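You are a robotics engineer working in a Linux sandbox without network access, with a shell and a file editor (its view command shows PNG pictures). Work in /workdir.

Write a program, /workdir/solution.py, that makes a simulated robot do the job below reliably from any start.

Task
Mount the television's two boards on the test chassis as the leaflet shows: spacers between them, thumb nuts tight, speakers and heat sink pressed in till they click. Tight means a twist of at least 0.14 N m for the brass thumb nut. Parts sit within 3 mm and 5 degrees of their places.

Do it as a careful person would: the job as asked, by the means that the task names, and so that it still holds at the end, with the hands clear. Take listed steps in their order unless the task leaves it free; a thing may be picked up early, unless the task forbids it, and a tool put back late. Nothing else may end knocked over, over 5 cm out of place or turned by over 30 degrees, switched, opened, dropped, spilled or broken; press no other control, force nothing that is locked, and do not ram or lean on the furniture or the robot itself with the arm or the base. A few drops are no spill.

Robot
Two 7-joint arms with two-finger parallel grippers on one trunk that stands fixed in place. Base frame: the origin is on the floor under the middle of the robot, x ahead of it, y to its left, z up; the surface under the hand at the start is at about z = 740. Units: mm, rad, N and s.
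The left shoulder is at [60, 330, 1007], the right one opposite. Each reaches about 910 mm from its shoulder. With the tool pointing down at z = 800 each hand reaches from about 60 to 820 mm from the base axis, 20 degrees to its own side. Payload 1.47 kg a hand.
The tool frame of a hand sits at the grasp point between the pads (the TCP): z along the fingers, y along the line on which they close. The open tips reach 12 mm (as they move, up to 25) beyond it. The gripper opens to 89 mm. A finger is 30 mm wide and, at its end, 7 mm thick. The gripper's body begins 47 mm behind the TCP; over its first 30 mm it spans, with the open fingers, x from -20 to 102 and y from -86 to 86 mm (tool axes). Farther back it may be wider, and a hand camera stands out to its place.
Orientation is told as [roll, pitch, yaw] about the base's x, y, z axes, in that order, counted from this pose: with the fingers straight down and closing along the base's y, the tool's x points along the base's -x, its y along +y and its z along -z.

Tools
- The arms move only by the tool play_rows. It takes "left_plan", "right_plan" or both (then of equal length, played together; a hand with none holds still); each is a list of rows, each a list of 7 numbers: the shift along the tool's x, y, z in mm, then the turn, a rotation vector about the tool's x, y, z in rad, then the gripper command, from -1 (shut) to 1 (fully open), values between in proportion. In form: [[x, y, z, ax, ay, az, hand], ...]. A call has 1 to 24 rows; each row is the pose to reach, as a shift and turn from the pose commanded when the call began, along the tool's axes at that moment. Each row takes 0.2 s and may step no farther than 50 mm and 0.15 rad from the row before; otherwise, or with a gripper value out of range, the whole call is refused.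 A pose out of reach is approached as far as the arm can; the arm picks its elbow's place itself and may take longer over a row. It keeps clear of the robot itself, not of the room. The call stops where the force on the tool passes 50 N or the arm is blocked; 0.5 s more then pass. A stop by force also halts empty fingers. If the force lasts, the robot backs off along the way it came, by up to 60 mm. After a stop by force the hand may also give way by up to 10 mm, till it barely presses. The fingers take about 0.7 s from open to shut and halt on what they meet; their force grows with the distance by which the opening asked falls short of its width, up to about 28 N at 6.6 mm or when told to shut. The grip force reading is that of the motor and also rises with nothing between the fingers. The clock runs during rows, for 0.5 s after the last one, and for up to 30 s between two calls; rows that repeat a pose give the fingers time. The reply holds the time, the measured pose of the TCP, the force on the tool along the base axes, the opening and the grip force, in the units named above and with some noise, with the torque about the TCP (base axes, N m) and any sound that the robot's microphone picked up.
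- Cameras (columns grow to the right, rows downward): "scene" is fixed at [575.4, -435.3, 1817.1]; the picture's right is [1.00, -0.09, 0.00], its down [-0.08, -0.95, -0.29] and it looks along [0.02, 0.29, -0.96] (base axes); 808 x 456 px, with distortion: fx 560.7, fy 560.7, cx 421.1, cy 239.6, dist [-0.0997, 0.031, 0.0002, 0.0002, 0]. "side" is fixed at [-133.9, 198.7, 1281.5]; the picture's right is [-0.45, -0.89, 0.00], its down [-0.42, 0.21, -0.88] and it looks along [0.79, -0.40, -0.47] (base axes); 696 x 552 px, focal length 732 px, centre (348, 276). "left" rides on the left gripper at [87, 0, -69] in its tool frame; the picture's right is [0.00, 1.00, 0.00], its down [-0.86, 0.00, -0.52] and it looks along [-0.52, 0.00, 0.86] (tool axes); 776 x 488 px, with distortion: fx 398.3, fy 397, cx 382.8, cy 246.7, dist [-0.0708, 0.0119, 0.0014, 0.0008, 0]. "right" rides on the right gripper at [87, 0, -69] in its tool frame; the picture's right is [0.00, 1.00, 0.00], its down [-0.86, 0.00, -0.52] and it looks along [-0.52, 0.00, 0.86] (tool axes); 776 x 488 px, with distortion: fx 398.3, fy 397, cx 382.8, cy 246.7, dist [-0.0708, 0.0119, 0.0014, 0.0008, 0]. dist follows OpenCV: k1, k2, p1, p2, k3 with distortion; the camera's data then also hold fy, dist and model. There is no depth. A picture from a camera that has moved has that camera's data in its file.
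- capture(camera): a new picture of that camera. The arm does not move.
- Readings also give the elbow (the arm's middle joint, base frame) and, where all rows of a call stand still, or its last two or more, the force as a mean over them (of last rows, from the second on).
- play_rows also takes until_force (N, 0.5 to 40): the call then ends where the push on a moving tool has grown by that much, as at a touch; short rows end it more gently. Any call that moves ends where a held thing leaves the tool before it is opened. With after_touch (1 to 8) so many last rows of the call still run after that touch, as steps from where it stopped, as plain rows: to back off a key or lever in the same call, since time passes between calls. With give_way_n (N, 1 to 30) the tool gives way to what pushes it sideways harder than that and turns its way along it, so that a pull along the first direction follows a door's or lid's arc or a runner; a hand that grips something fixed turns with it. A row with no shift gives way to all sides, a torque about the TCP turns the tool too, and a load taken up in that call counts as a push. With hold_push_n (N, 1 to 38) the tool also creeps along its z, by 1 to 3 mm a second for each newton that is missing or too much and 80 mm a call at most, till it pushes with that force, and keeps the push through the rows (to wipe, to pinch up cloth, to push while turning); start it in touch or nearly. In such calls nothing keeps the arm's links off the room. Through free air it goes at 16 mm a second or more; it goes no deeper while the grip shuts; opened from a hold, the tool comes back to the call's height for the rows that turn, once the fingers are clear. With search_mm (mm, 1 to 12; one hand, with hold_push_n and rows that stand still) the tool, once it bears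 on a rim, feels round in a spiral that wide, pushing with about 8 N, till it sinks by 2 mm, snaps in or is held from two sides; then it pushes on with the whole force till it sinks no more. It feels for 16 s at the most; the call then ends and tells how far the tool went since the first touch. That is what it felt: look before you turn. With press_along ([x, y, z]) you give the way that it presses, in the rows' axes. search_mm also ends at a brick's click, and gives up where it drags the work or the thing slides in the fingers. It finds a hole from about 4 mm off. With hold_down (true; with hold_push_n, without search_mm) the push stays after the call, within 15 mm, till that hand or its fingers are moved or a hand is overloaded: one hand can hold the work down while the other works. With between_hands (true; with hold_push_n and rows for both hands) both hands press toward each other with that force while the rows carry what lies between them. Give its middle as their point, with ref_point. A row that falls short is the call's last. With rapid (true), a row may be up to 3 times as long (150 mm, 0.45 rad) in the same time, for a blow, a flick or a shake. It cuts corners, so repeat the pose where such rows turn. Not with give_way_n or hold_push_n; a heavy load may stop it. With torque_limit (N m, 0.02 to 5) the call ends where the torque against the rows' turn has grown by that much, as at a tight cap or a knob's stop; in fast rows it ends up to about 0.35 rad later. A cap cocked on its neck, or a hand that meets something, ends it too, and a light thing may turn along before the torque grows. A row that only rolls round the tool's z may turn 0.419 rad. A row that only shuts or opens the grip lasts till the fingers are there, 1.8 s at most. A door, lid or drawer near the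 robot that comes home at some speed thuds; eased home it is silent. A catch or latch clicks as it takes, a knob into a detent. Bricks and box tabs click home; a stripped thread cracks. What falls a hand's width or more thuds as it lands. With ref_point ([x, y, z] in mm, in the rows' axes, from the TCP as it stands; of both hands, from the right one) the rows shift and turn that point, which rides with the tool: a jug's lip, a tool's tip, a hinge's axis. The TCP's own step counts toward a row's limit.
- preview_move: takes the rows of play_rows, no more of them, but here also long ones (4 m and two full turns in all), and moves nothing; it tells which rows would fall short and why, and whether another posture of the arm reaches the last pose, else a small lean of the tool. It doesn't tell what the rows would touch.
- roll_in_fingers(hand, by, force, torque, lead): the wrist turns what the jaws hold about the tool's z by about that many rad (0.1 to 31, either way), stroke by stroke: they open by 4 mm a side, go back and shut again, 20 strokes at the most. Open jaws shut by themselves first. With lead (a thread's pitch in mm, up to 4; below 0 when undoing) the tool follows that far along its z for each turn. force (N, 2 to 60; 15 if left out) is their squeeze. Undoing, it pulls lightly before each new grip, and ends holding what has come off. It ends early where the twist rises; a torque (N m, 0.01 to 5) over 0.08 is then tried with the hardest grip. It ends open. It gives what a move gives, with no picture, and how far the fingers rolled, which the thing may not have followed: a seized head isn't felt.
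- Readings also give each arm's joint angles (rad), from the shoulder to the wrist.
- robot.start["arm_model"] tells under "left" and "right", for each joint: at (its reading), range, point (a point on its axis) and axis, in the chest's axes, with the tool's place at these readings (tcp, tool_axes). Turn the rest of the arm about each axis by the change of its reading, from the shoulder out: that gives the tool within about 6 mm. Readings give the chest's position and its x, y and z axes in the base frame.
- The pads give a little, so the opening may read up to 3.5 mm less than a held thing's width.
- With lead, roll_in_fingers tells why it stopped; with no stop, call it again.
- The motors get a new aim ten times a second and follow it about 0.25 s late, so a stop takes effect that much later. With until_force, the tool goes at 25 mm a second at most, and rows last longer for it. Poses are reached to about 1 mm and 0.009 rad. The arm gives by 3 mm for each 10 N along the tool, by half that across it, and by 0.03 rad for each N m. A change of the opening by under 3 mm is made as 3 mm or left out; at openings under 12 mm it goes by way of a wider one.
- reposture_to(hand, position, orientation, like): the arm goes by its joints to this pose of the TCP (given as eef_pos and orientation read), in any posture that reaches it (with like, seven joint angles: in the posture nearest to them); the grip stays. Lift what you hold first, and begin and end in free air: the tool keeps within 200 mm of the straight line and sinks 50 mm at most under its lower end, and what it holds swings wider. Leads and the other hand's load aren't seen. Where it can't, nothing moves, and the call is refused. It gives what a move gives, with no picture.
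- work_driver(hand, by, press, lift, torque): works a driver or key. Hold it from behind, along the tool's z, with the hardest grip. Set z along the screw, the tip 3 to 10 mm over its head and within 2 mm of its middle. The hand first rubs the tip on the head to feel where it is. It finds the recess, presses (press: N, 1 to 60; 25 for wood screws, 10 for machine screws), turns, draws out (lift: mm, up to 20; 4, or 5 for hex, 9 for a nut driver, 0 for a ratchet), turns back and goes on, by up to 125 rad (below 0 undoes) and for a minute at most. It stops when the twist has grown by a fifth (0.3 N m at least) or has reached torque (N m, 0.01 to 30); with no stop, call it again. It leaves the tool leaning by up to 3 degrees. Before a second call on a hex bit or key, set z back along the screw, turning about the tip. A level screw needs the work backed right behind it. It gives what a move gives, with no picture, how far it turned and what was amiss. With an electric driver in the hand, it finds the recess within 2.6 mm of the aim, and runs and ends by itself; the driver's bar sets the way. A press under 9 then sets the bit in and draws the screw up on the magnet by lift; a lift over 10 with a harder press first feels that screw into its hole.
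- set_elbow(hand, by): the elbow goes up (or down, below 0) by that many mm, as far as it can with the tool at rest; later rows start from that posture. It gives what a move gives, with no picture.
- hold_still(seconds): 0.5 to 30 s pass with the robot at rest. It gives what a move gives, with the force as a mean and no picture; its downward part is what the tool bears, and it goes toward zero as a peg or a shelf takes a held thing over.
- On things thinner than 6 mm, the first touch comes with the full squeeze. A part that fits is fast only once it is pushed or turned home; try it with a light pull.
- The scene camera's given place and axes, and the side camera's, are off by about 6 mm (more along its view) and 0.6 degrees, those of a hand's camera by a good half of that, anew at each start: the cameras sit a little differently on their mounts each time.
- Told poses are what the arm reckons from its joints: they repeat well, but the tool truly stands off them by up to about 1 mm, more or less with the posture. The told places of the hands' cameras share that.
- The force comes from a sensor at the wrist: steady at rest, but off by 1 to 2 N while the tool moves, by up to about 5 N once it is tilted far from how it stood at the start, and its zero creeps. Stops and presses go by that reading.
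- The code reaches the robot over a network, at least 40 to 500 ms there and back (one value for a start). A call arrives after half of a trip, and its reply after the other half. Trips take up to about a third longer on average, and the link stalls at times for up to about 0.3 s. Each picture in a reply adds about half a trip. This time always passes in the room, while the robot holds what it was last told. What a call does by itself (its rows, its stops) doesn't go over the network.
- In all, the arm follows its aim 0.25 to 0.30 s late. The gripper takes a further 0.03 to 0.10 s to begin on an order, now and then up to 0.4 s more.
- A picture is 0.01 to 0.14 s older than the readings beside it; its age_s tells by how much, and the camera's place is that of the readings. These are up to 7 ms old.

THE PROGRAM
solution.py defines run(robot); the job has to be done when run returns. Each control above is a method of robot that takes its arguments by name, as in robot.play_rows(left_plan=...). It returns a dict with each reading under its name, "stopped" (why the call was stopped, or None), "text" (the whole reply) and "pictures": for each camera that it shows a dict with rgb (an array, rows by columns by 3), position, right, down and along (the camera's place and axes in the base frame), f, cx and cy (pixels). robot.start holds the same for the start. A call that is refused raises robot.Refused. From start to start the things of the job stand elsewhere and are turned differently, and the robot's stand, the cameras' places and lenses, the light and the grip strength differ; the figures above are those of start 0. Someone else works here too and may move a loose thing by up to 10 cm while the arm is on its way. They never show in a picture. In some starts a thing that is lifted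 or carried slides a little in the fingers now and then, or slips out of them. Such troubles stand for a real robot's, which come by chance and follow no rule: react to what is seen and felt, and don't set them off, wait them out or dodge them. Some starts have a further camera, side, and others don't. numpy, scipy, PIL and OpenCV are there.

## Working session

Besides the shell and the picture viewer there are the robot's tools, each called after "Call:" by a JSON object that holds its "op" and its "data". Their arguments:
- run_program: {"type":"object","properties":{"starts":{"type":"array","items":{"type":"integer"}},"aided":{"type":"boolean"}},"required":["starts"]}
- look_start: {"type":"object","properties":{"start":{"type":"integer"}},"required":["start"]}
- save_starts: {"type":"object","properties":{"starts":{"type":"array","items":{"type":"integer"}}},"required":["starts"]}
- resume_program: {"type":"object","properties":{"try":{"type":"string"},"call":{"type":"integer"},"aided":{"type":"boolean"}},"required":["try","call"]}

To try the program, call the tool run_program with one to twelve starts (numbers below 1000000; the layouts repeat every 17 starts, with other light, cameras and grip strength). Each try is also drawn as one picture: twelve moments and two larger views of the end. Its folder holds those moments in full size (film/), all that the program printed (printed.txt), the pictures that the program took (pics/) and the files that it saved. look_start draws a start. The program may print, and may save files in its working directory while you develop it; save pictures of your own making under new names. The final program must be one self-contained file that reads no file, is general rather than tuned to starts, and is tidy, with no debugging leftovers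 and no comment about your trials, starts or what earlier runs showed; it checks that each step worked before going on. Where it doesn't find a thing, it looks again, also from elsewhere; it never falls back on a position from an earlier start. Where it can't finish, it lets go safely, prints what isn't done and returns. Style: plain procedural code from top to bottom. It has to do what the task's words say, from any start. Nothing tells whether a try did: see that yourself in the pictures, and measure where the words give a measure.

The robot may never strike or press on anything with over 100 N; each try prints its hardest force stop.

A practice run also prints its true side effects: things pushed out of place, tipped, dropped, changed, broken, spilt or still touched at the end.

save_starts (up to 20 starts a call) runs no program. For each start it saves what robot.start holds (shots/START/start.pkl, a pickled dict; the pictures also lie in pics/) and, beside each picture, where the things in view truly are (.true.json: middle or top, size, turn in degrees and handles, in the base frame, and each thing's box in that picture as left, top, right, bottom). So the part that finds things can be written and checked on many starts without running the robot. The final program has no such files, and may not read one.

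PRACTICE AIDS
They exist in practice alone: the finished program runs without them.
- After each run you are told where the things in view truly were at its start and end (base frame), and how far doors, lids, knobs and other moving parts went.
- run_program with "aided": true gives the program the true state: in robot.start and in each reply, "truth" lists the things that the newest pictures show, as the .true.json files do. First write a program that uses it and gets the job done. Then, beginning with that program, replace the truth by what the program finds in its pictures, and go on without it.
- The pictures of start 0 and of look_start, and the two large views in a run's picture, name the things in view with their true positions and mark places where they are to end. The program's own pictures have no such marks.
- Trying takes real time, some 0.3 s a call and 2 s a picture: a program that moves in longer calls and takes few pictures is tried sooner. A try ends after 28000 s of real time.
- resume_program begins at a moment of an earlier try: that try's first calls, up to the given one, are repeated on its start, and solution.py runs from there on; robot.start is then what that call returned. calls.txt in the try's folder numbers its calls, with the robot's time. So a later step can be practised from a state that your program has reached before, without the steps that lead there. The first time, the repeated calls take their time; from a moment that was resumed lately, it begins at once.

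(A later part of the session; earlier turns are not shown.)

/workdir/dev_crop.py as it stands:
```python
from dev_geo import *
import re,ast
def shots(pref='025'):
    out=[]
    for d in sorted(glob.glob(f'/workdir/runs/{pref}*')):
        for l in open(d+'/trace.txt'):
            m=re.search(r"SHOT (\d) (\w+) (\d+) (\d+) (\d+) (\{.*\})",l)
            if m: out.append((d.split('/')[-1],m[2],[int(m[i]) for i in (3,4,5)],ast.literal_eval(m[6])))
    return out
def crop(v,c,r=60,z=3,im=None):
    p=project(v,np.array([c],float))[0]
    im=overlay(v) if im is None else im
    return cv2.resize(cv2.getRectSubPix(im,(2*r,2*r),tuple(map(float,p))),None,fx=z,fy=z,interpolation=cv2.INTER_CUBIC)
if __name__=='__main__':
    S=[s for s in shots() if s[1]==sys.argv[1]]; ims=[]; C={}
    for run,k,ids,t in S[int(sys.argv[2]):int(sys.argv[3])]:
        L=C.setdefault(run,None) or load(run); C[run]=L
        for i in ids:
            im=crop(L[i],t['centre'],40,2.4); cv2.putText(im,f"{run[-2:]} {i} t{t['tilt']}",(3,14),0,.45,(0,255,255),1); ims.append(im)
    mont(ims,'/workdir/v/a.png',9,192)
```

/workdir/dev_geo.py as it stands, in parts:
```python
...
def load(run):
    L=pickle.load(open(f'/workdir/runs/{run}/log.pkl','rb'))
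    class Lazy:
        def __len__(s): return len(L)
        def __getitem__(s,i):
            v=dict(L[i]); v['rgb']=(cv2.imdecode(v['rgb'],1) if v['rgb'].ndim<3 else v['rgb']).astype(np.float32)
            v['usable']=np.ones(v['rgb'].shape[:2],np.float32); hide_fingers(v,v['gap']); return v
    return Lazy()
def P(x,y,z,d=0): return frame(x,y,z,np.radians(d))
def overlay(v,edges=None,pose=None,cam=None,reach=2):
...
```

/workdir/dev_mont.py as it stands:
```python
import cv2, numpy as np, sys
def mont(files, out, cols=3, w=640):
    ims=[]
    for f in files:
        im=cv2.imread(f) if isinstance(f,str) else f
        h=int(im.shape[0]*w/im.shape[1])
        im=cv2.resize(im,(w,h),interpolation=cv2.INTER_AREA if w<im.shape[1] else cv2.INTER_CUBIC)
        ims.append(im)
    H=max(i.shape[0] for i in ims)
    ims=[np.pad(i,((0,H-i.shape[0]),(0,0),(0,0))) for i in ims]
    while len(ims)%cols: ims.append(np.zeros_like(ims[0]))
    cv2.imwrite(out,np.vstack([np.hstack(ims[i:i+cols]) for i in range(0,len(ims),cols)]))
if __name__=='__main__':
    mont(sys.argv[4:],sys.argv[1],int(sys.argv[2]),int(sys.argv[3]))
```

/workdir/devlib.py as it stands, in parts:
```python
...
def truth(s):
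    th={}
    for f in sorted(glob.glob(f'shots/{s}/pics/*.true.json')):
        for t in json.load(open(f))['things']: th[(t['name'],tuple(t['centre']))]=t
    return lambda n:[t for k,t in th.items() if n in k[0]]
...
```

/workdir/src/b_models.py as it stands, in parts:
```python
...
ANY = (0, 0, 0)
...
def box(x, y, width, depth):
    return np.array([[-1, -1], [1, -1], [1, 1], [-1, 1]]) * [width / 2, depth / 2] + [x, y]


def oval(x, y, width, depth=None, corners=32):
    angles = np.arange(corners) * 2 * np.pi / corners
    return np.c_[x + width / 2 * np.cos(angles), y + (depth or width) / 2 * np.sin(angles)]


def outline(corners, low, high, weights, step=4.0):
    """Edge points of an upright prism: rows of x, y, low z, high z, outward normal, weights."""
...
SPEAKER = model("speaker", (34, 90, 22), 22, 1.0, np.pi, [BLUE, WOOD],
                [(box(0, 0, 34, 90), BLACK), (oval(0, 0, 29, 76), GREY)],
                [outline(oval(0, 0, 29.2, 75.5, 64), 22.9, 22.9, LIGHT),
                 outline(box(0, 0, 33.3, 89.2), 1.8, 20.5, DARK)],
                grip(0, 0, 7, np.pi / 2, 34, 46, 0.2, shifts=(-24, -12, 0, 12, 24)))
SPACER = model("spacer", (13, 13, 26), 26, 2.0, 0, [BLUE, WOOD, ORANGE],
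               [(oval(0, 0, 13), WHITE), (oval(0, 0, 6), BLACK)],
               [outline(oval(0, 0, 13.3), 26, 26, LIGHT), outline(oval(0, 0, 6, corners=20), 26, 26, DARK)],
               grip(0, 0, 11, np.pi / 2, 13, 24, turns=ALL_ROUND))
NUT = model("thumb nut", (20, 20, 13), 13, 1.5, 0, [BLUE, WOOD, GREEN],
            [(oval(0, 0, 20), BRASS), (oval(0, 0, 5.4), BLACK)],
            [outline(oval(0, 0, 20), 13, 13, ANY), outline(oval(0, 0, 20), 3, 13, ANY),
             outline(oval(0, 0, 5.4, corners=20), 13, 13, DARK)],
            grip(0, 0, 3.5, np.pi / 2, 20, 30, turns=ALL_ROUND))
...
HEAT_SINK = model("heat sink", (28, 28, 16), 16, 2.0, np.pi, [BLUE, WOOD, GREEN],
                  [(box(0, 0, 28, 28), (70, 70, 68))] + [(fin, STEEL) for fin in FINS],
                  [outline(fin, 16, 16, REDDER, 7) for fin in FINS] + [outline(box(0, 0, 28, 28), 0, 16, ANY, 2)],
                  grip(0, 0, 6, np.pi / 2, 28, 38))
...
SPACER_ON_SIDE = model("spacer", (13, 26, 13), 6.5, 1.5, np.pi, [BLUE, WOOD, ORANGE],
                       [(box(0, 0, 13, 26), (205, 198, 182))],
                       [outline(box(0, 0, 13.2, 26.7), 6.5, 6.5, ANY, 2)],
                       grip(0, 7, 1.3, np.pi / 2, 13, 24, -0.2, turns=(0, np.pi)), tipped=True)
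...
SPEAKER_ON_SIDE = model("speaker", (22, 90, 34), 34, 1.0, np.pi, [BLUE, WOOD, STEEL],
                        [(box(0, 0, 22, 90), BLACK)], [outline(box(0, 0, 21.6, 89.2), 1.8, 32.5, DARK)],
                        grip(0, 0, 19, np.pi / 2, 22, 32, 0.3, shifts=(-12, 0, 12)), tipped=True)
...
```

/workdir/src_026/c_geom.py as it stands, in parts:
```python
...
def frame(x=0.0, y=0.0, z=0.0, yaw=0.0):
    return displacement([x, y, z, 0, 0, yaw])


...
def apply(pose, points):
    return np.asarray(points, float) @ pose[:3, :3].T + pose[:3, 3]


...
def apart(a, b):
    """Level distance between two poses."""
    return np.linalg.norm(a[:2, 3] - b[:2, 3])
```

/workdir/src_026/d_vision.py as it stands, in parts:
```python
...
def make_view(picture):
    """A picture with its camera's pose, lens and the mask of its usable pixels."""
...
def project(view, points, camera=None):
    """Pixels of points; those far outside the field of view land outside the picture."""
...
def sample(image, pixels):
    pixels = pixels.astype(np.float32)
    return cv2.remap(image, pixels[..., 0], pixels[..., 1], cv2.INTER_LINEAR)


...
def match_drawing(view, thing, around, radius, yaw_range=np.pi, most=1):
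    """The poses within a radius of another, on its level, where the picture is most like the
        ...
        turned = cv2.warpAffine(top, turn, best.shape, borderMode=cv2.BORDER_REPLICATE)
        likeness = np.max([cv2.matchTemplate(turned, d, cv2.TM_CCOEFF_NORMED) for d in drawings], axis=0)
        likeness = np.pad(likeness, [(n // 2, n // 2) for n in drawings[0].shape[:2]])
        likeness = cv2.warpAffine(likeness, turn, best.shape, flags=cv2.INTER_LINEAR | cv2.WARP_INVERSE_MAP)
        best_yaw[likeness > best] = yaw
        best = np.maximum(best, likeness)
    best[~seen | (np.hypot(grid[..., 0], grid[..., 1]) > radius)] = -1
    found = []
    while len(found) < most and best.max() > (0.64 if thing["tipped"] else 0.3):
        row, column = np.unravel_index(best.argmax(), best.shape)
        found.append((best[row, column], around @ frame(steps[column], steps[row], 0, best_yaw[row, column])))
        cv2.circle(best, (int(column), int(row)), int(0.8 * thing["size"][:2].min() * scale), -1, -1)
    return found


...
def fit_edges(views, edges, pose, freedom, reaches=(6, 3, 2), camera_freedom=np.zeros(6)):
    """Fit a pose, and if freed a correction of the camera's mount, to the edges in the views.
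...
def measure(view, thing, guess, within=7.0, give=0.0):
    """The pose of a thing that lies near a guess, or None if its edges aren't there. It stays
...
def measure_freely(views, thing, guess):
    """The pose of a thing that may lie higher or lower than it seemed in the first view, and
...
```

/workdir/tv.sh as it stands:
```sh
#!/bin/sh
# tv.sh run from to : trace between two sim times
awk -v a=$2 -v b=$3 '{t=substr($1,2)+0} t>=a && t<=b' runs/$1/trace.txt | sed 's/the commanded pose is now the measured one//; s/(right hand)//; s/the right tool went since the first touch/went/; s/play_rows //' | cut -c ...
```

View /workdir/v/a.png

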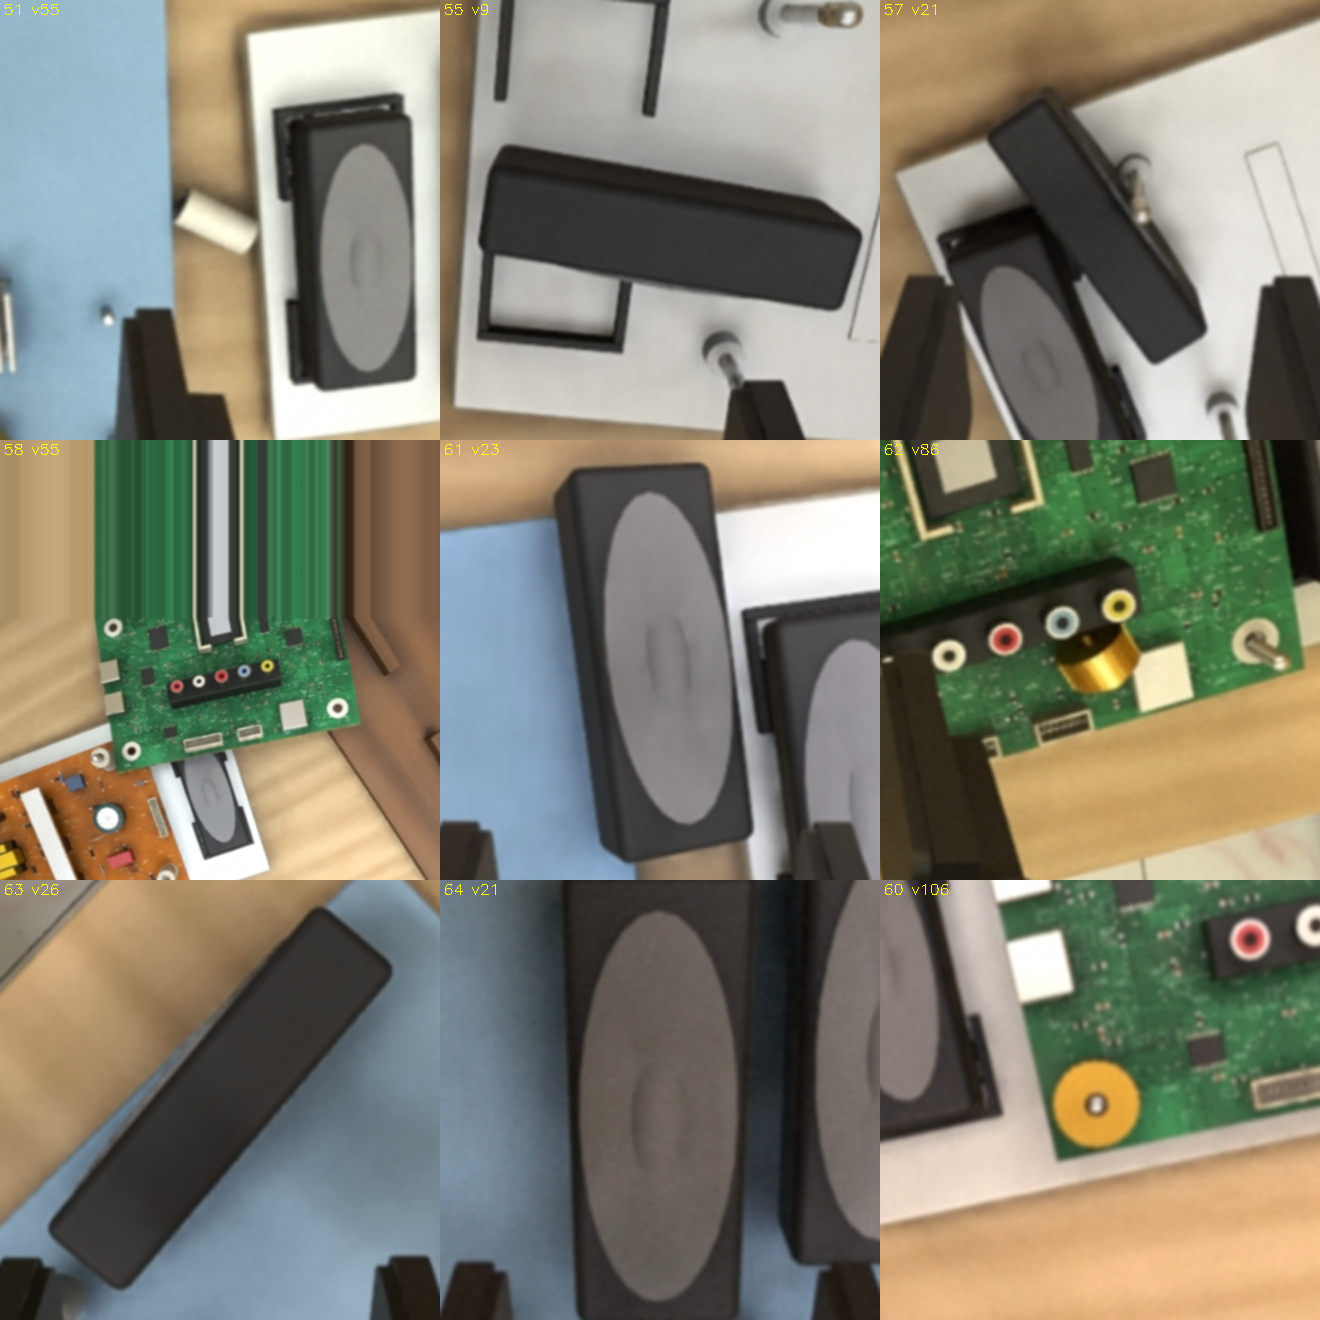

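```bash
cd /workdir && ./tv.sh 027_start64 50 212 250 | grep -v " miss\|fit \|match_dr" | head -70
```

```text
[51.3 66]   measure view8 speaker+0 <516.8 248.4 747.6 -44.7d> -> <516.7 249.1 747.6 -44.7d>
[51.3 66]   find_part  speaker+0 [<532.6 216.0 747.6 -44.7d>] -> [speaker+0 <516.7 249.1 747.6 -44.7d>]
[51.3 79]   roomiest_grips  speaker+0 <516.7 249.1 747.6 -44.7d> -> [[speaker+0 <516.7 249.1 747.6 -44.7d>] [speaker+-12 <516.7 249.1 747.6 -44.7d>] [speaker+12 <516.7 249.1 747.6 -44.7d>] [speaker+-24 <516.7 249.1 747.6 -44.7d>]]
[63.3 85]       cmd {'until_force': 6} [513.5, 246.3, 827.2] [0.6, 0.5, 0.3] 45.6 []
[63.3 87]   measure view9 speaker+0 <516.7 249.1 747.6 -44.7d> -> <516.7 248.8 747.6 -44.7d>
[67.3 90]       cmd {'until_force': 6} [514.3, 245.5, 795.6] [0.5, 0.3, 1.0] 45.6 ['stopped in row 11 : TOUCH']
[69.5 92] find_part  speaker+0 [<516.7 249.1 747.6 -44.7d> <532.6 216.0 747.6 -44.7d>] ...
[70.6 101]   measure view10 speaker+0 <527.5 221.6 747.6 -44.7d> -> <528.0 220.7 747.6 -45.7d>
[75.8 108]   measure view11 speaker+0 <527.3 221.4 747.6 -45.7d> -> <527.8 221.0 747.6 -45.6d>
[75.8 109]   find_part  speaker+0 [<516.7 249.1 747.6 -44.7d> <532.6 216.0 747.6 -44.7d>] -> [speaker+0 <527.8 221.0 747.6 -45.6d>]
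[75.8 129]   roomiest_grips  speaker+0 <527.8 221.0 747.6 -45.6d> -> [[speaker+12 <527.8 221.0 747.6 -45.6d>] [speaker+0 <527.8 221.0 747.6 -45.6d>] [speaker+24 <527.8 221.0 747.6 -45.6d>] [speaker+-12 <527.8 221.0 747.6 -45.6d>]]
[88.2 136]       cmd {'until_force': 6} [523.9, 217.4, 826.1] [0.5, 0.2, 0.4] 45.6 []
[88.2 138]   measure view12 speaker+0 <527.8 221.0 747.6 -45.6d> -> <527.8 220.8 747.6 -45.6d>
[92.0 140]       cmd {'until_force': 6} [524.9, 217.5, 795.3] [0.3, 0.1, 1.1] 45.6 ['stopped in row 11 : TOUCH']
[93.4 142] find_part  speaker+0 [<527.8 221.0 747.6 -45.6d> <516.7 249.1 747.6 -44.7d> <532.6 216.0 747.6 -44.7d>] ...
[94.6 151]   measure view13 speaker+0 <527.8 221.0 747.6 -45.6d> -> <527.7 220.9 747.6 -45.6d>
[99.0 155]   measure view14 speaker+0 <527.7 220.9 747.6 -45.6d> -> <527.7 221.0 747.6 -45.6d>
[99.0 155]   find_part  speaker+0 [<527.8 221.0 747.6 -45.6d> <516.7 249.1 747.6 -44.7d> <532.6 216.0 747.6 -44.7d>] -> [speaker+0 <527.7 221.0 747.6 -45.6d>]
[99.0 165]   roomiest_grips  speaker+0 <527.7 221.0 747.6 -45.6d> -> [[speaker+12 <527.7 221.0 747.6 -45.6d>] [speaker+0 <527.7 221.0 747.6 -45.6d>] [speaker+24 <527.7 221.0 747.6 -45.6d>] [speaker+-12 <527.7 221.0 747.6 -45.6d>]]
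[109.1 170]       cmd {'until_force': 6} [541.0, 234.6, 826.3] [0.7, 0.3, 0.6] 45.6 []
[109.1 172]   measure view15 speaker+24 <527.7 221.0 747.6 -45.6d> -> <527.8 220.4 747.6 -45.6d>
[113.0 174]       cmd {'until_force': 6} [541.4, 234.3, 795.2] [0.9, 0.6, 1.6] 45.6 ['stopped in row 11 : TOUCH']
[114.4 176] find_part  speaker+0 [<527.7 221.0 747.6 -45.6d> <527.8 221.0 747.6 -45.6d> <516.7 249.1 747.6 -44.7d> <532.6 216.0 747.6 -44.7d>] ...
[116.5 186]   measure view16 speaker+0 <527.7 221.0 747.6 -45.6d> -> <527.7 221.2 747.6 -45.7d>
[121.6 191]   measure view17 speaker+0 <527.7 221.2 747.6 -45.7d> -> <527.9 221.2 747.6 -45.6d>
[121.6 191]   find_part  speaker+0 [<527.7 221.0 747.6 -45.6d> <527.8 221.0 747.6 -45.6d> <516.7 249.1 747.6 -44.7d> <532.6 216.0 747.6 -44.7d>] -> [speaker+0 <527.9 221.2 747.6 -45.6d>]
[121.6 199]   roomiest_grips  speaker+0 <527.9 221.2 747.6 -45.6d> -> [[speaker+12 <527.9 221.2 747.6 -45.6d>] [speaker+0 <527.9 221.2 747.6 -45.6d>] [speaker+24 <527.9 221.2 747.6 -45.6d>] [speaker+-12 <527.9 221.2 747.6 -45.6d>]]
[132.1 205]       cmd {'until_force': 6} [515.7, 209.7, 826.4] [0.6, -0.1, 0.3] 45.6 []
[132.1 207]   measure view18 speaker+-12 <527.9 221.2 747.6 -45.6d> -> <527.7 220.9 747.6 -45.7d>
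[135.8 209]       cmd {'until_force': 6} [515.6, 209.0, 795.4] [0.7, 0.5, 1.2] 45.6 ['stopped in row 10 : TOUCH']
[137.2 211] find_part  speaker+0 [<527.9 221.2 747.6 -45.6d> <527.7 221.0 747.6 -45.6d> <527.8 221.0 747.6 -45.6d> <516.7 249.1 747.6 -44.7d>] ...
[138.4 217]   measure view19 speaker+0 <527.9 221.2 747.6 -45.6d> -> <527.8 220.8 747.6 -45.6d>
[142.5 221]   measure view20 speaker+0 <527.8 220.8 747.6 -45.6d> -> <527.9 221.1 747.6 -45.6d>
[142.5 221]   find_part  speaker+0 [<527.9 221.2 747.6 -45.6d> <527.7 221.0 747.6 -45.6d> <527.8 221.0 747.6 -45.6d> <516.7 249.1 747.6 -44.7d>] -> [speaker+0 <527.9 221.1 747.6 -45.6d>]
[142.5 230]   roomiest_grips  speaker+0 <527.9 221.1 747.6 -45.6d> -> [[speaker+12 <527.9 221.1 747.6 -45.6d>] [speaker+0 <527.9 221.1 747.6 -45.6d>] [speaker+24 <527.9 221.1 747.6 -45.6d>] [speaker+-12 <527.9 221.1 747.6 -45.6d>]]
[152.7 236]       cmd {'until_force': 6} [507.2, 200.8, 825.7] [0.1, 0.3, 0.1] 45.6 []
[152.7 237]   measure view21 speaker+-24 <527.9 221.1 747.6 -45.6d> -> <527.9 220.5 747.6 -45.7d>
[156.7 240]       cmd {'until_force': 6} [507.7, 200.5, 793.7] [0.4, 0.2, 1.3] 45.6 ['stopped in row 11 : TOUCH']
[158.1 241] find_part  speaker+0 [<527.9 221.1 747.6 -45.6d> <527.9 221.2 747.6 -45.6d> <527.7 221.0 747.6 -45.6d> <527.8 221.0 747.6 -45.6d>] ...
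[159.1 249]   measure view22 speaker+0 <527.9 221.1 747.6 -45.6d> -> <527.8 220.9 747.6 -45.7d>
[163.1 253]   measure view23 speaker+0 <527.8 220.9 747.6 -45.7d> -> <527.9 221.0 747.6 -45.6d>
[163.1 254]   find_part  speaker+0 [<527.9 221.1 747.6 -45.6d> <527.9 221.2 747.6 -45.6d> <527.7 221.0 747.6 -45.6d> <527.8 221.0 747.6 -45.6d>] -> [speaker+0 <527.9 221.0 747.6 -45.6d>]
[163.1 269]   roomiest_grips  speaker+0 <527.9 221.0 747.6 -45.6d> -> [[speaker+12 <527.9 221.0 747.6 -45.6d>] [speaker+0 <527.9 221.0 747.6 -45.6d>] [speaker+24 <527.9 221.0 747.6 -45.6d>] [speaker+-12 <527.9 221.0 747.6 -45.6d>]]
[174.6 276]       cmd {'until_force': 6} [533.1, 226.2, 826.1] [0.4, 0.1, 0.5] 45.6 []
[174.6 277]   measure view24 speaker+12 <527.9 221.0 747.6 -45.6d> -> <528.0 220.7 747.6 -45.6d>
[178.8 280]       cmd {'until_force': 6} [533.5, 226.0, 795.4] [0.3, 0.4, 1.4] 45.6 ['stopped in row 11 : TOUCH']
[180.2 281] find_part  speaker+0 [<527.9 221.0 747.6 -45.6d> <527.9 221.1 747.6 -45.6d> <527.9 221.2 747.6 -45.6d> <527.7 221.0 747.6 -45.6d>] ...
[181.5 295]   measure view25 speaker+0 <527.2 221.7 747.6 -45.6d> -> <527.7 221.3 747.6 -45.6d>
[186.0 298]   measure view26 speaker+0 <527.7 221.3 747.6 -45.6d> -> <528.0 220.8 747.6 -45.6d>
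[186.0 298]   find_part  speaker+0 [<527.9 221.0 747.6 -45.6d> <527.9 221.1 747.6 -45.6d> <527.9 221.2 747.6 -45.6d> <527.7 221.0 747.6 -45.6d>] -> [speaker+0 <528.0 220.8 747.6 -45.6d>]
[186.0 306]   roomiest_grips  speaker+0 <528.0 220.8 747.6 -45.6d> -> [[speaker+12 <528.0 220.8 747.6 -45.6d>] [speaker+0 <528.0 220.8 747.6 -45.6d>] [speaker+24 <528.0 220.8 747.6 -45.6d>] [speaker+-12 <528.0 220.8 747.6 -45.6d>]]
[197.3 312]       cmd {'until_force': 6} [524.7, 217.3, 826.2] [0.4, -0.1, 0.4] 45.6 []
[197.3 314]   measure view27 speaker+0 <528.0 220.8 747.6 -45.6d> -> <527.9 220.6 747.6 -45.6d>
[201.4 316]       cmd {'until_force': 6} [525.2, 217.4, 795.3] [0.6, 0.2, 1.4] 45.6 ['stopped in row 11 : TOUCH']
```

```bash
cd /workdir && python3 dev_geo.py 027_start64 6 7 8 9 && ./tv.sh 027_start60 578 590 200 | grep -v " miss\|match_dr" | head -24
```

```text
[579.4 708] INJECT thumb nut <534.8 -23.9 841.7 45.4d>
[581.3 712]     fit [view55] share 0.75 n 182/442 [0.  0.3 0. ] [ 0.   0.  -0.4]
[581.3 712]   measure view55 chassis <619.4 -42.1 740.1 -44.8d> -> <619.6 -41.9 740.1 -44.8d>
[581.3 712]     fit [view55] share 0.48 n 40/84 [1.  0.7 0. ] [0. 0. 0.]
[581.3 712]   measure view55 thumb nut <535.4 -24.5 792.1 -44.8d> -> None
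[584.1 717]     fit [view56] share 0.63 n 223/426 [-0.5  0.2  0. ] [ 0.   0.  -0.9]
[584.1 717]   measure view56 chassis <619.4 -42.1 740.1 -44.8d> -> <619.6 -42.1 740.1 -44.8d>
[584.1 717]     fit [view56] share 0.58 n 49/84 [-1.2 -1.   0. ] [ 0.  0. -0.]
[584.1 717]   measure view56 thumb nut <535.4 -24.7 792.1 -44.8d> -> <531.1 -25.3 792.1 -44.8d>
[588.0 721]     fit [view57] share 0.68 n 296/467 [0.3 0.8 0. ] [ 0.   0.  -0.7]
[588.0 721]   measure view57 chassis <619.4 -42.1 740.1 -44.8d> -> <619.6 -42.2 740.1 -44.8d>
[588.0 721]     fit [view57] share 0.65 n 55/84 [-0.5 -2.1  0. ] [0. 0. 0.]
[588.0 721]   measure view57 thumb nut <535.4 -24.8 792.1 -44.8d> -> <530.7 -26.7 792.1 -44.8d>
[588.0 721]   sits  thumb nut chassis [-72 -47 52] -> False
[588.0 721] take_hold  thumb nut [<535.4 -25.0 748.1 0.0d> <389.4 64.0 748.1 -42.5d>] <535.2 -24.7 792.1 -44.8d> ...
[588.0 721] find_part  thumb nut [<535.4 -25.0 748.1 0.0d> <389.4 64.0 748.1 -42.5d>] ...
```

View /workdir/v/a.png

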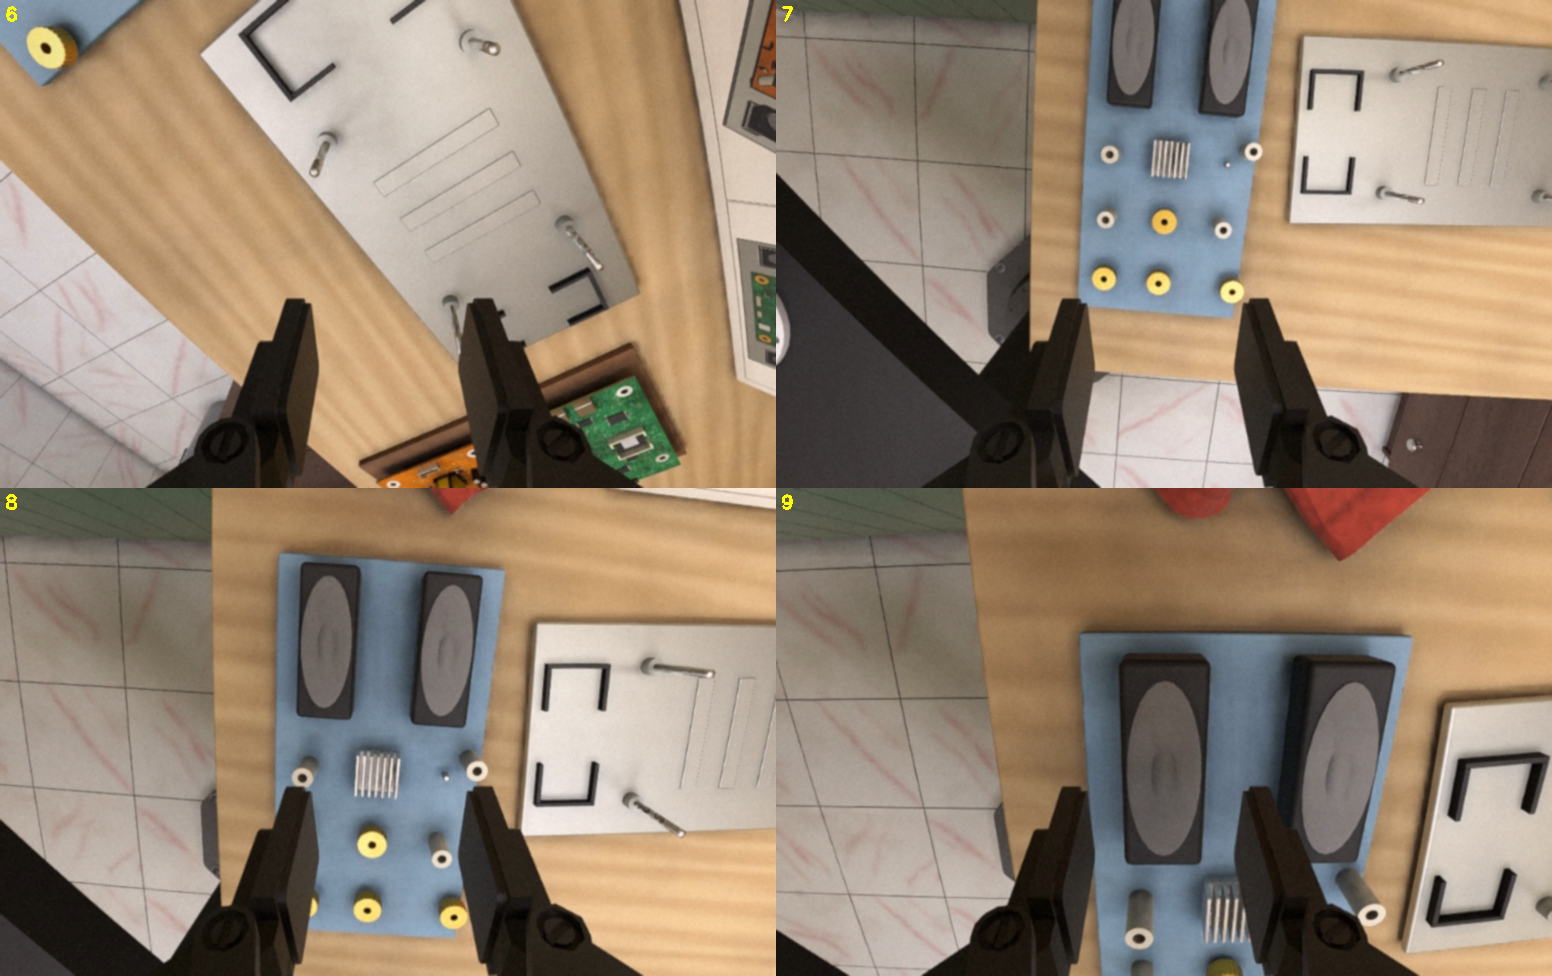

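```bash
cd /workdir && ls shots | tr '\n' ' '; cat devlib.py | head -40; cat > t.py <<'E'
from dev_geo import *
import json,os
from scipy.spatial.distance import cdist
K={'spacer':SPACER,'thumb nut':NUT,'heat sink':HEAT_SINK,'speaker':SPEAKER}
for s in range(17):
    T={}
    for f in glob.glob(f'shots/{s}/pics/*.true.json'):
        j=json.load(open(f))
        for t in (j if isinstance(j,list) else j.get('things',j)):
            T[(t['name'],tuple(np.round(t.get('centre',t.get('middle',[0])))))]=t
    parts=[]
    for (n,c),t in T.items():
        for k,m in K.items():
            if k in n:
                yaw=np.radians(t.get('turn',t.get('yaw',0)))
                pts=outline(oval(0,0,m['size'][0]) if not m['turn'] else box(0,0,*m['size'][:2]),0,0,ANY,1)[:,:3]
                parts.append((k,apply(frame(c[0],c[1],0,yaw),pts)))
    G=sorted((cdist(a[1],b[1]).min().round(1),a[0],b[0]) for i,a in enumerate(parts) for b in parts[:i])
    print(s,len(parts),[(float(g),a,b) for g,a,b in G[:3]])
E
python3 t.py; python3 -c "
import json,glob;print(str(json.load(open(glob.glob('/workdir/shots/0/pics/*scene.true.json')[0])))[:600])"
```

```text
0 1 10 11 12 13 14 15 16 2 3 4 5 6 7 8 9 import numpy as np, cv2, pickle
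from scipy.spatial.transform import Rotation as Rot
R0=np.diag([-1.,1,-1])
def Rz(a): return Rot.from_rotvec([0,0,a]).as_matrix()
def Ry(a): return Rot.from_rotvec([0,a,0]).as_matrix()
def Rx(a): return Rot.from_rotvec([a,0,0]).as_matrix()
def rpy2R(o): return Rot.from_euler('xyz',o).as_matrix()@R0
def R2rpy(R): return Rot.from_matrix(R@R0.T).as_euler('xyz')
def camK(p):
    K=np.array([[p['f'],0,p['cx']],[0,p.get('fy',p['f']),p['cy']],[0,0,1.]])
    return K,np.array(p.get('dist',[0,0,0,0,0]),float)
def camR(p): return np.array([p['right'],p['down'],p['along']],float)
def project(p,P):
    K,d=camK(p); Q=(np.asarray(P,float).reshape(-1,3)-p['position'])@camR(p).T
    return cv2.projectPoints(Q,np.zeros(3),np.zeros(3),K,d)[0].reshape(-1,2)
def rays(p,uv):
    K,d=camK(p)
    n=cv2.undistortPointsIter(np.asarray(uv,float).reshape(-1,1,2),K,d,None,None,(3,30,1e-6)).reshape(-1,2)
    return np.c_[n,np.ones(len(n))]@camR(p)
def onplane(p,uv,z):
    r=rays(p,uv); o=np.asarray(p['position'],float)
    return o+r*((z-o[2])/r[:,2:3])
def triang(ps,uvs):
    A=np.zeros((3,3));b=np.zeros(3)
    for p,uv in zip(ps,uvs):
        r=rays(p,uv)[0]; r/=np.linalg.norm(r); M=np.eye(3)-np.outer(r,r); A+=M; b+=M@p['position']
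    return np.linalg.solve(A,b)
def pose(r,h): return np.array(r[h+'_eef_pos'],float),rpy2R(r[h+'_orientation'])
def goto(robot,st,h,p,R,g=1.0,step=40,**kw):
    for _ in range(6):
        p0,Ra=pose(st,h)
        d=Ra.T@(np.asarray(p,float)-p0); w=Rot.from_matrix(Ra.T@R).as_rotvec()
        n=max(1,int(np.ceil(max(np.linalg.norm(d)/step,np.linalg.norm(w)/0.14))))
        m=min(n,24)
        rows=[[*(d*(i+1)/n),*(w*(i+1)/n),g] for i in range(m)]
        rows=[[float(x) for x in r] for r in rows]
        st=robot.play_rows(**{h+'_plan':rows},**kw)
        if n<=24 or st['stopped']: break
    return st
CAM=np.array([87.,0,-69])
0 11 [(22.6, 'speaker', 'heat sink'), (23.4, 'speaker', 'heat sink'), (24.4, 'spacer', 'spacer')]
1 11 [(16.1, 'heat sink', 'spacer'), (23.5, 'speaker', 'heat sink'), (23.5, 'speaker', 'spacer')]
2 11 [(23.3, 'speaker', 'heat sink'), (23.3, 'speaker', 'heat sink'), (25.6, 'heat sink', 'spacer')]
3 11 [(13.5, 'speaker', 'speaker'), (21.1, 'spacer', 'spacer'), (21.1, 'thumb nut', 'spacer')]
4 11 [(17.8, 'thumb nut', 'thumb nut'), (23.6, 'speaker', 'heat sink'), (23.6, 'speaker', 'heat sink')]
5 11 [(23.7, 'speaker', 'heat sink'), (24.2, 'speaker', 'heat sink'), (25.5, 'heat sink', 'spacer')]
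6 11 [(17.7, 'speaker', 'speaker'), (23.4, 'heat sink', 'spacer'), (24.2, 'speaker', 'heat sink')]
7 11 [(20.8, 'thumb nut', 'spacer'), (23.6, 'speaker', 'heat sink'), (23.6, 'speaker', 'heat sink')]
8 11 [(21.5, 'speaker', 'spacer'), (23.5, 'speaker', 'heat sink'), (24.4, 'speaker', 'heat sink')]
9 11 [(17.6, 'thumb nut', 'spacer'), (23.5, 'speaker', 'heat sink'), (23.9, 'speaker', 'heat sink')]
10 11 [(19.2, 'thumb nut', 'spacer'), (19.7, 'thumb nut', 'thumb nut'), (23.6, 'speaker', 'heat sink')]
11 11 [(23.1, 'speaker', 'heat sink'), (23.2, 'spacer', 'spacer'), (23.5, 'speaker', 'heat sink')]
12 11 [(21.6, 'thumb nut', 'spacer'), (23.3, 'speaker', 'heat sink'), (23.8, 'speaker', 'heat sink')]
13 11 [(19.4, 'speaker', 'spacer'), (23.6, 'speaker', 'heat sink'), (24.2, 'speaker', 'heat sink')]
14 11 [(22.5, 'speaker', 'heat sink'), (22.8, 'speaker', 'heat sink'), (25.4, 'thumb nut', 'thumb nut')]
15 11 [(22.8, 'speaker', 'heat sink'), (23.9, 'speaker', 'heat sink'), (24.7, 'spacer', 'spacer')]
16 11 [(13.1, 'speaker', 'speaker'), (16.2, 'thumb nut', 'thumb nut'), (17.8, 'speaker', 'heat sink')]
{'time_s': 0.0, 'things': [{'name': 'steel test chassis', 'centre': [687.0, -141.0, 771.0], 'size': [300.0, 150.0, 62.0], 'yaw': -45.0, 'tilt': 0, 'foot_top_z': [740.0, 802.0], 'box': [379, 171, 541, 319]}, {'name': 'orange television supply board', 'centre': [815.0, -406.0, 771.0], 'size': [170.0, 120.0, 22.0], 'yaw': -50.0, 'tilt': 0, 'foot_top_z': [760.0, 782.0], 'box': [487, 316, 598, 430]}, {'name': 'green television signal board', 'centre': [928.0, -312.0, 770.0], 'size': [170.0, 120.0, 20.0], 'yaw': -50.0, 'tilt': 0, 'foot_top_z': [760.0, 780.0], 'box': [539, 263, 647, 371]}, {'name': '
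```

```bash
cd /workdir && ./tv.sh 027_start61 151 200 220 | grep -v " miss\|fit " | head -24; echo; ./tv.sh 027_start51 470 608 170 | grep  "spacer~" | grep  "55[0-9].[0-9] -[23]" | head; echo; ./tv.sh 027_start57 169 294 200 | grep  "speaker~" | head -12
```

```text
[151.0 202]   press_in  speaker+0 chassis [-122 0 9] -> True
[151.0 205]   measure view12 chassis <699.9 -37.1 739.4 -42.4d> -> <699.6 -36.7 739.4 -42.3d>
[151.0 205]   measure view12 speaker+0 <609.4 45.5 748.4 -42.3d> -> <609.4 45.6 748.4 -42.5d>
[151.0 205]   sits  speaker+0 chassis [-122 0 9] -> True
[151.0 205]   mount  speaker+0 [<551.4 117.8 747.4 0.0d> <529.5 142.9 747.4 -43.9d>] chassis [-122 0 9] 15 10 press_in -> None
[151.0 205] mount  speaker+0 [<551.4 117.8 747.4 0.0d> <529.5 142.9 747.4 -43.9d>] chassis [122 0 9] 15 10 press_in ...
[151.0 205] take_hold  speaker+0 [<551.4 117.8 747.4 0.0d> <529.5 142.9 747.4 -43.9d>] <789.8 -118.8 749.4 -42.3d> ...
[153.4 206] find_part  speaker+0 [<551.4 117.8 747.4 0.0d> <529.5 142.9 747.4 -43.9d>] ...
[155.3 213]   match_drawing view13 speaker+0 <551.4 117.8 747.4 0.0d> 130 -> [[0.45833057 <675.4 106.8 747.4 47.0d>] [0.427062 <603.4 106.8 747.4 -43.0d>] [0.35044786 <637.4 106.8 747.4 39.1d>] [0.34538522 <580.4 157.8 7
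[155.3 213]   measure view13 speaker+0 <679.1 106.0 739.4 47.0d> -> None
[155.3 215]   measure_freely [view13] speaker+0 <679.1 106.0 739.4 47.0d> -> None
[155.3 215]   measure view13 speaker+0 <604.7 106.0 739.4 -43.0d> -> None
[155.3 215]   measure view13 speaker+0 <637.1 106.9 748.4 39.1d> -> None
[155.3 215]   measure view13 speaker+0 <580.4 157.8 747.4 47.0d> -> None
[155.3 215]   measure view13 speaker+0 <583.0 202.1 739.4 47.0d> -> None
[155.3 215]   measure view13 speaker+0 <671.0 72.0 748.4 47.0d> -> None
[161.7 223]   match_drawing view14 speaker+0 <529.5 142.9 747.4 -43.9d> 130 -> [[0.3679089 <605.2 106.2 747.4 -39.9d>] [0.35603017 <636.2 108.3 747.4 42.2d>] [0.3535061 <580.7 160.2 747.4 -129.9d>] [0.3208543 <579.1 204.
[161.7 223]   measure view14 speaker+0 <607.2 104.6 739.4 -39.9d> -> None
[161.7 223]   measure view14 speaker+0 <635.8 108.5 748.4 42.2d> -> None
[161.7 224]   measure view14 speaker+0 <580.7 160.2 747.4 -129.9d> -> None
[161.7 224]   measure view14 speaker+0 <580.3 206.4 739.4 -129.9d> -> None
[161.7 224]   measure view14 speaker+0 <535.6 250.8 739.4 38.3d> -> None
[161.7 225]   measure view14 speaker+0 <479.5 163.1 747.4 -43.9d> -> None
[165.6 230]   match_drawing view15 speaker+0 <551.4 117.8 747.4 0.0d> 130 -> [[0.46114165 <674.4 106.8 747.4 47.0d>] [0.4323483 <603.4 106.8 747.4 -43.0d>] [0.34469455 <580.4 157.8 747.4 47.0d>] [0.34120923 <638.4 105.8 

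[494.0 612]   match_drawing view52 spacer~ <558.5 -218.0 748.7 0.0d> 130 -> [[0.70805 <643.2 -179.3 748.7 -40.0d>]]

[181.2 264]   match_drawing view17 speaker~+0 <595.0 64.0 749.0 0.0d> 130 -> [[0.6412206 <667.0 41.0 749.0 -20.0d>]]
[181.2 264]   measure view17 speaker~+0 <666.7 41.2 750.0 -20.0d> -> None
[181.2 267]   measure_freely [view17] speaker~+0 <666.7 41.2 750.0 -20.0d> -> None
```

```bash
cd /workdir && cat > t.py <<'E'
from dev_crop import *
import dev_geo
src=open('src/d_vision.py').read().replace('(0.64 if thing["tipped"] else 0.3)','0.3'); exec(src)
ims=[]
def test(run,ids,form,c,free=True):
    L=load(run)
    for j in ids:
        v=L[j]; p=project(v,np.array([c],float))[0]
        if not (40<p[0]<736 and 40<p[1]<450) or sample(v['usable'],p[None,None])[0,0]<1: continue
        r=match_drawing(v,form,P(*c),130,most=8)
        near=[(k,lk,g) for k,(lk,g) in enumerate(r) if apart(g,P(*c))<15]
        if not near: print(run,j,'no',[round(float(x[0]),2) for x in r]); continue
        k,lk,g=near[0]
        m=measure(v,form,g); how='m'
        if m is None and free: m=measure_freely([v],form,g); how='free'
        print(run,j,f'rank {k} lk {lk:.2f} of',[round(float(x[0]),2) for x in r],None if m is None else (how,m[:3,3].round(1),Rotation.from_matrix(m[:3,:3]).as_euler('xyz',degrees=True).round(),np.round(fit_edges([v],form['edges'],m,[.1,.1,0,0,0,0],(2,))[2:],2)))
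        if len(ims)<12: ims.append(cv2.resize(crop(v,c,90,2,overlay(v,form['edges'],g if m is None else m)),(330,330)))
test('027_start61',range(13,19),SPEAKER,(606,104,745))
test('027_start51',range(47,62),SPACER_ON_SIDE,(553,-33,740.7),False)
test('027_start57',range(14,24),SPEAKER_ON_SIDE,(676,37,750))
mont(ims,'/workdir/v/a.png',4,330)
E
python3 t.py | sed 's/array//g; s/np.float[0-9]*//g'
```

```text
027_start61 13 rank 2 lk 0.42 of [0.51, 0.49, 0.42, 0.41, 0.39, 0.34, 0.34, 0.33] ('free', ([602.3, 108.1, 745.3]), ([  0.,  19., -43.]), ([  1., 124.]))
027_start61 14 rank 6 lk 0.33 of [0.56, 0.55, 0.42, 0.34, 0.34, 0.33, 0.33, 0.32] None
027_start61 15 rank 3 lk 0.42 of [0.51, 0.49, 0.46, 0.42, 0.41, 0.34, 0.33, 0.32] ('free', ([602.3, 108. , 745.5]), ([  1.,  19., -43.]), ([  1., 124.]))
027_start61 16 rank 7 lk 0.33 of [0.56, 0.55, 0.42, 0.34, 0.34, 0.33, 0.33, 0.33] None
027_start51 48 no [0.61, 0.56, 0.55, 0.55, 0.54, 0.54, 0.51, 0.51]
027_start51 49 rank 4 lk 0.57 of [0.61, 0.59, 0.58, 0.58, 0.57, 0.55, 0.53, 0.51] ('m', ([553.6, -34.8, 740.7]), ([ 0.,  0., 10.]), ([ 0.97, 37.  ]))
027_start51 50 rank 7 lk 0.51 of [0.6, 0.56, 0.55, 0.54, 0.54, 0.53, 0.51, 0.51] ('m', ([554.2, -30.4, 740.7]), ([ 0.,  0., 11.]), ([ 0.95, 36.  ]))
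027_start51 51 rank 4 lk 0.56 of [0.61, 0.59, 0.58, 0.57, 0.56, 0.55, 0.54, 0.52] ('m', ([553.5, -34.9, 740.7]), ([ 0.,  0., 10.]), ([ 1., 38.]))
027_start51 52 no [0.62, 0.57, 0.56, 0.56, 0.55, 0.55, 0.52, 0.51]
027_start51 54 no [0.61, 0.57, 0.57, 0.56, 0.55, 0.54, 0.54, 0.54]
027_start51 55 no [0.62, 0.6, 0.59, 0.59, 0.59, 0.59, 0.58, 0.57]
027_start51 57 no [0.63, 0.62, 0.61, 0.6, 0.59, 0.59, 0.57, 0.57]
027_start51 58 rank 3 lk 0.55 of [0.61, 0.61, 0.57, 0.55, 0.54, 0.54, 0.53, 0.53] ('m', ([552.2, -36.6, 740.7]), ([ 0.,  0., 10.]), ([ 0.92, 35.  ]))
027_start51 59 no [0.63, 0.59, 0.59, 0.58, 0.57, 0.57, 0.56, 0.55]
027_start57 14 rank 0 lk 0.63 of [0.63, 0.55, 0.5, 0.5, 0.48, 0.43, 0.43, 0.42] ('m', ([675.5,  37.1, 750. ]), ([  0.,   0., -25.]), ([ 0.89, 48.  ]))
027_start57 15 rank 1 lk 0.61 of [0.64, 0.61, 0.45, 0.44, 0.44, 0.42, 0.4, 0.4] None
027_start57 16 no [0.76, 0.72, 0.45, 0.44, 0.43, 0.42, 0.42, 0.4]
027_start57 17 rank 1 lk 0.61 of [0.65, 0.61, 0.44, 0.44, 0.43, 0.41, 0.4, 0.4] None
027_start57 18 no [0.76, 0.73, 0.45, 0.44, 0.43, 0.43, 0.43, 0.4]
027_start57 21 rank 0 lk 0.62 of [0.62, 0.51, 0.49, 0.48, 0.48, 0.48, 0.47, 0.47] ('m', ([676. ,  36.5, 750. ]), ([  0.,   0., -25.]), ([ 0.7, 38. ]))
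027_start57 22 no [0.68, 0.63, 0.5, 0.48, 0.47, 0.47, 0.45, 0.44]
```

View /workdir/v/a.png

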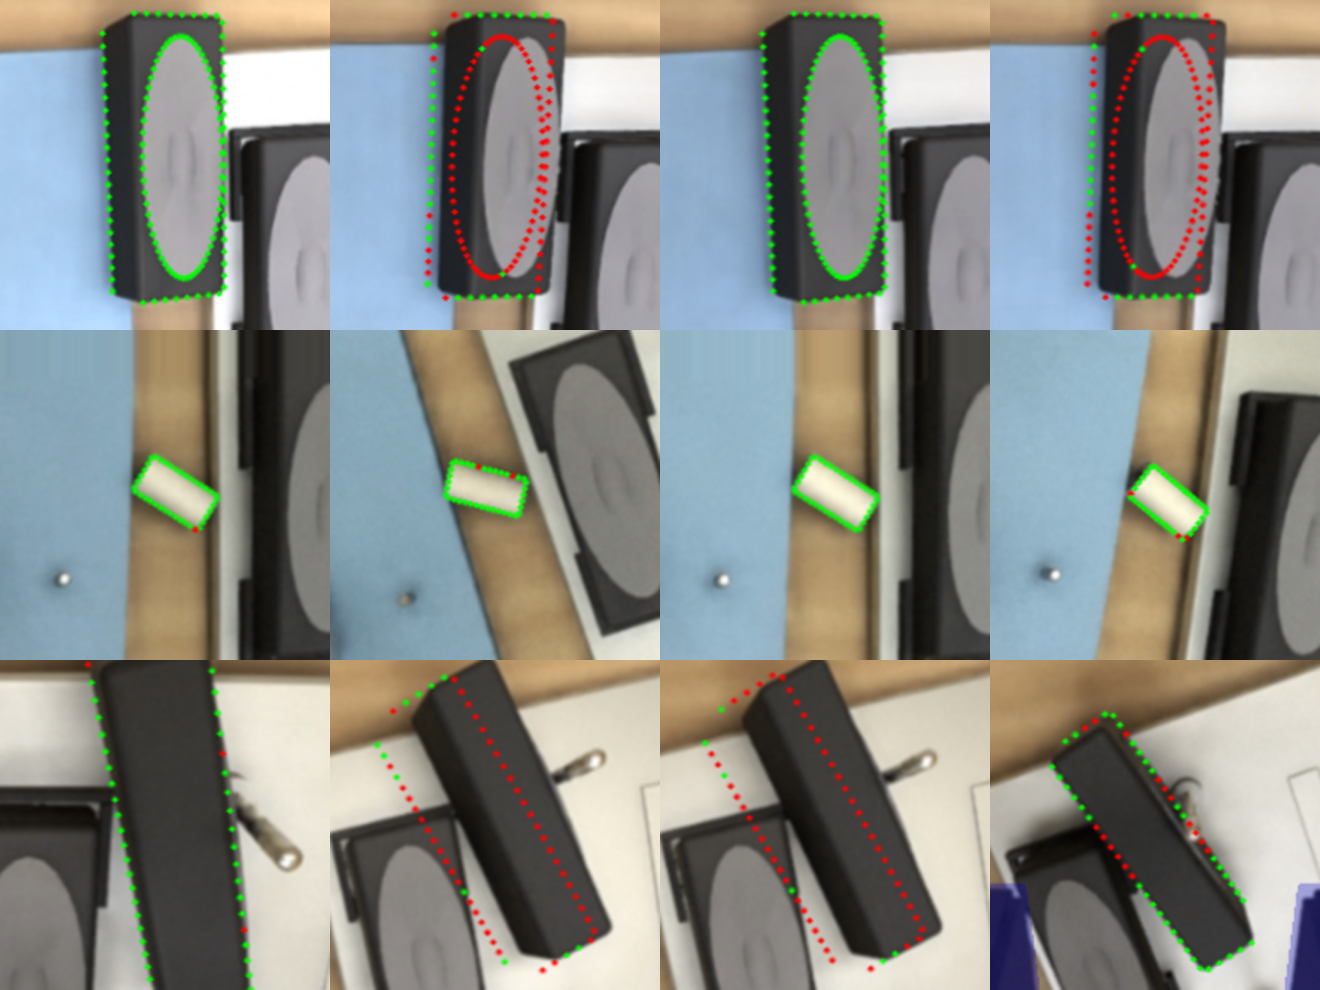

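```bash
cd /workdir && cat > t.py <<'E'
from dev_geo import *
ims=[]
for s,cam in [(0,'scene'),(0,'side'),(12,'scene'),(16,'scene')]:
    st=pickle.load(open(f'shots/{s}/start.pkl','rb')); v=make_view(st['pictures'][cam]); t=devlib.truth(s)('chassis')
    t=t[0] if isinstance(t,list) else t
    ch=P(*t['centre'][:2],740,t['yaw']); im=overlay(v).copy()
    for x in range(-400,401,100):
        for y in range(-200,401,100):
            p=project(v,apply(ch,[[x,y,0]]))[0]; cv2.circle(im,tuple(p.astype(int)),2,(0,0,255) if x and y else (255,0,0),-1)
    ims.append(im)
mont(ims,'/workdir/v/a.png',2,808)
E
python3 t.py
```

```text
(no output)
```

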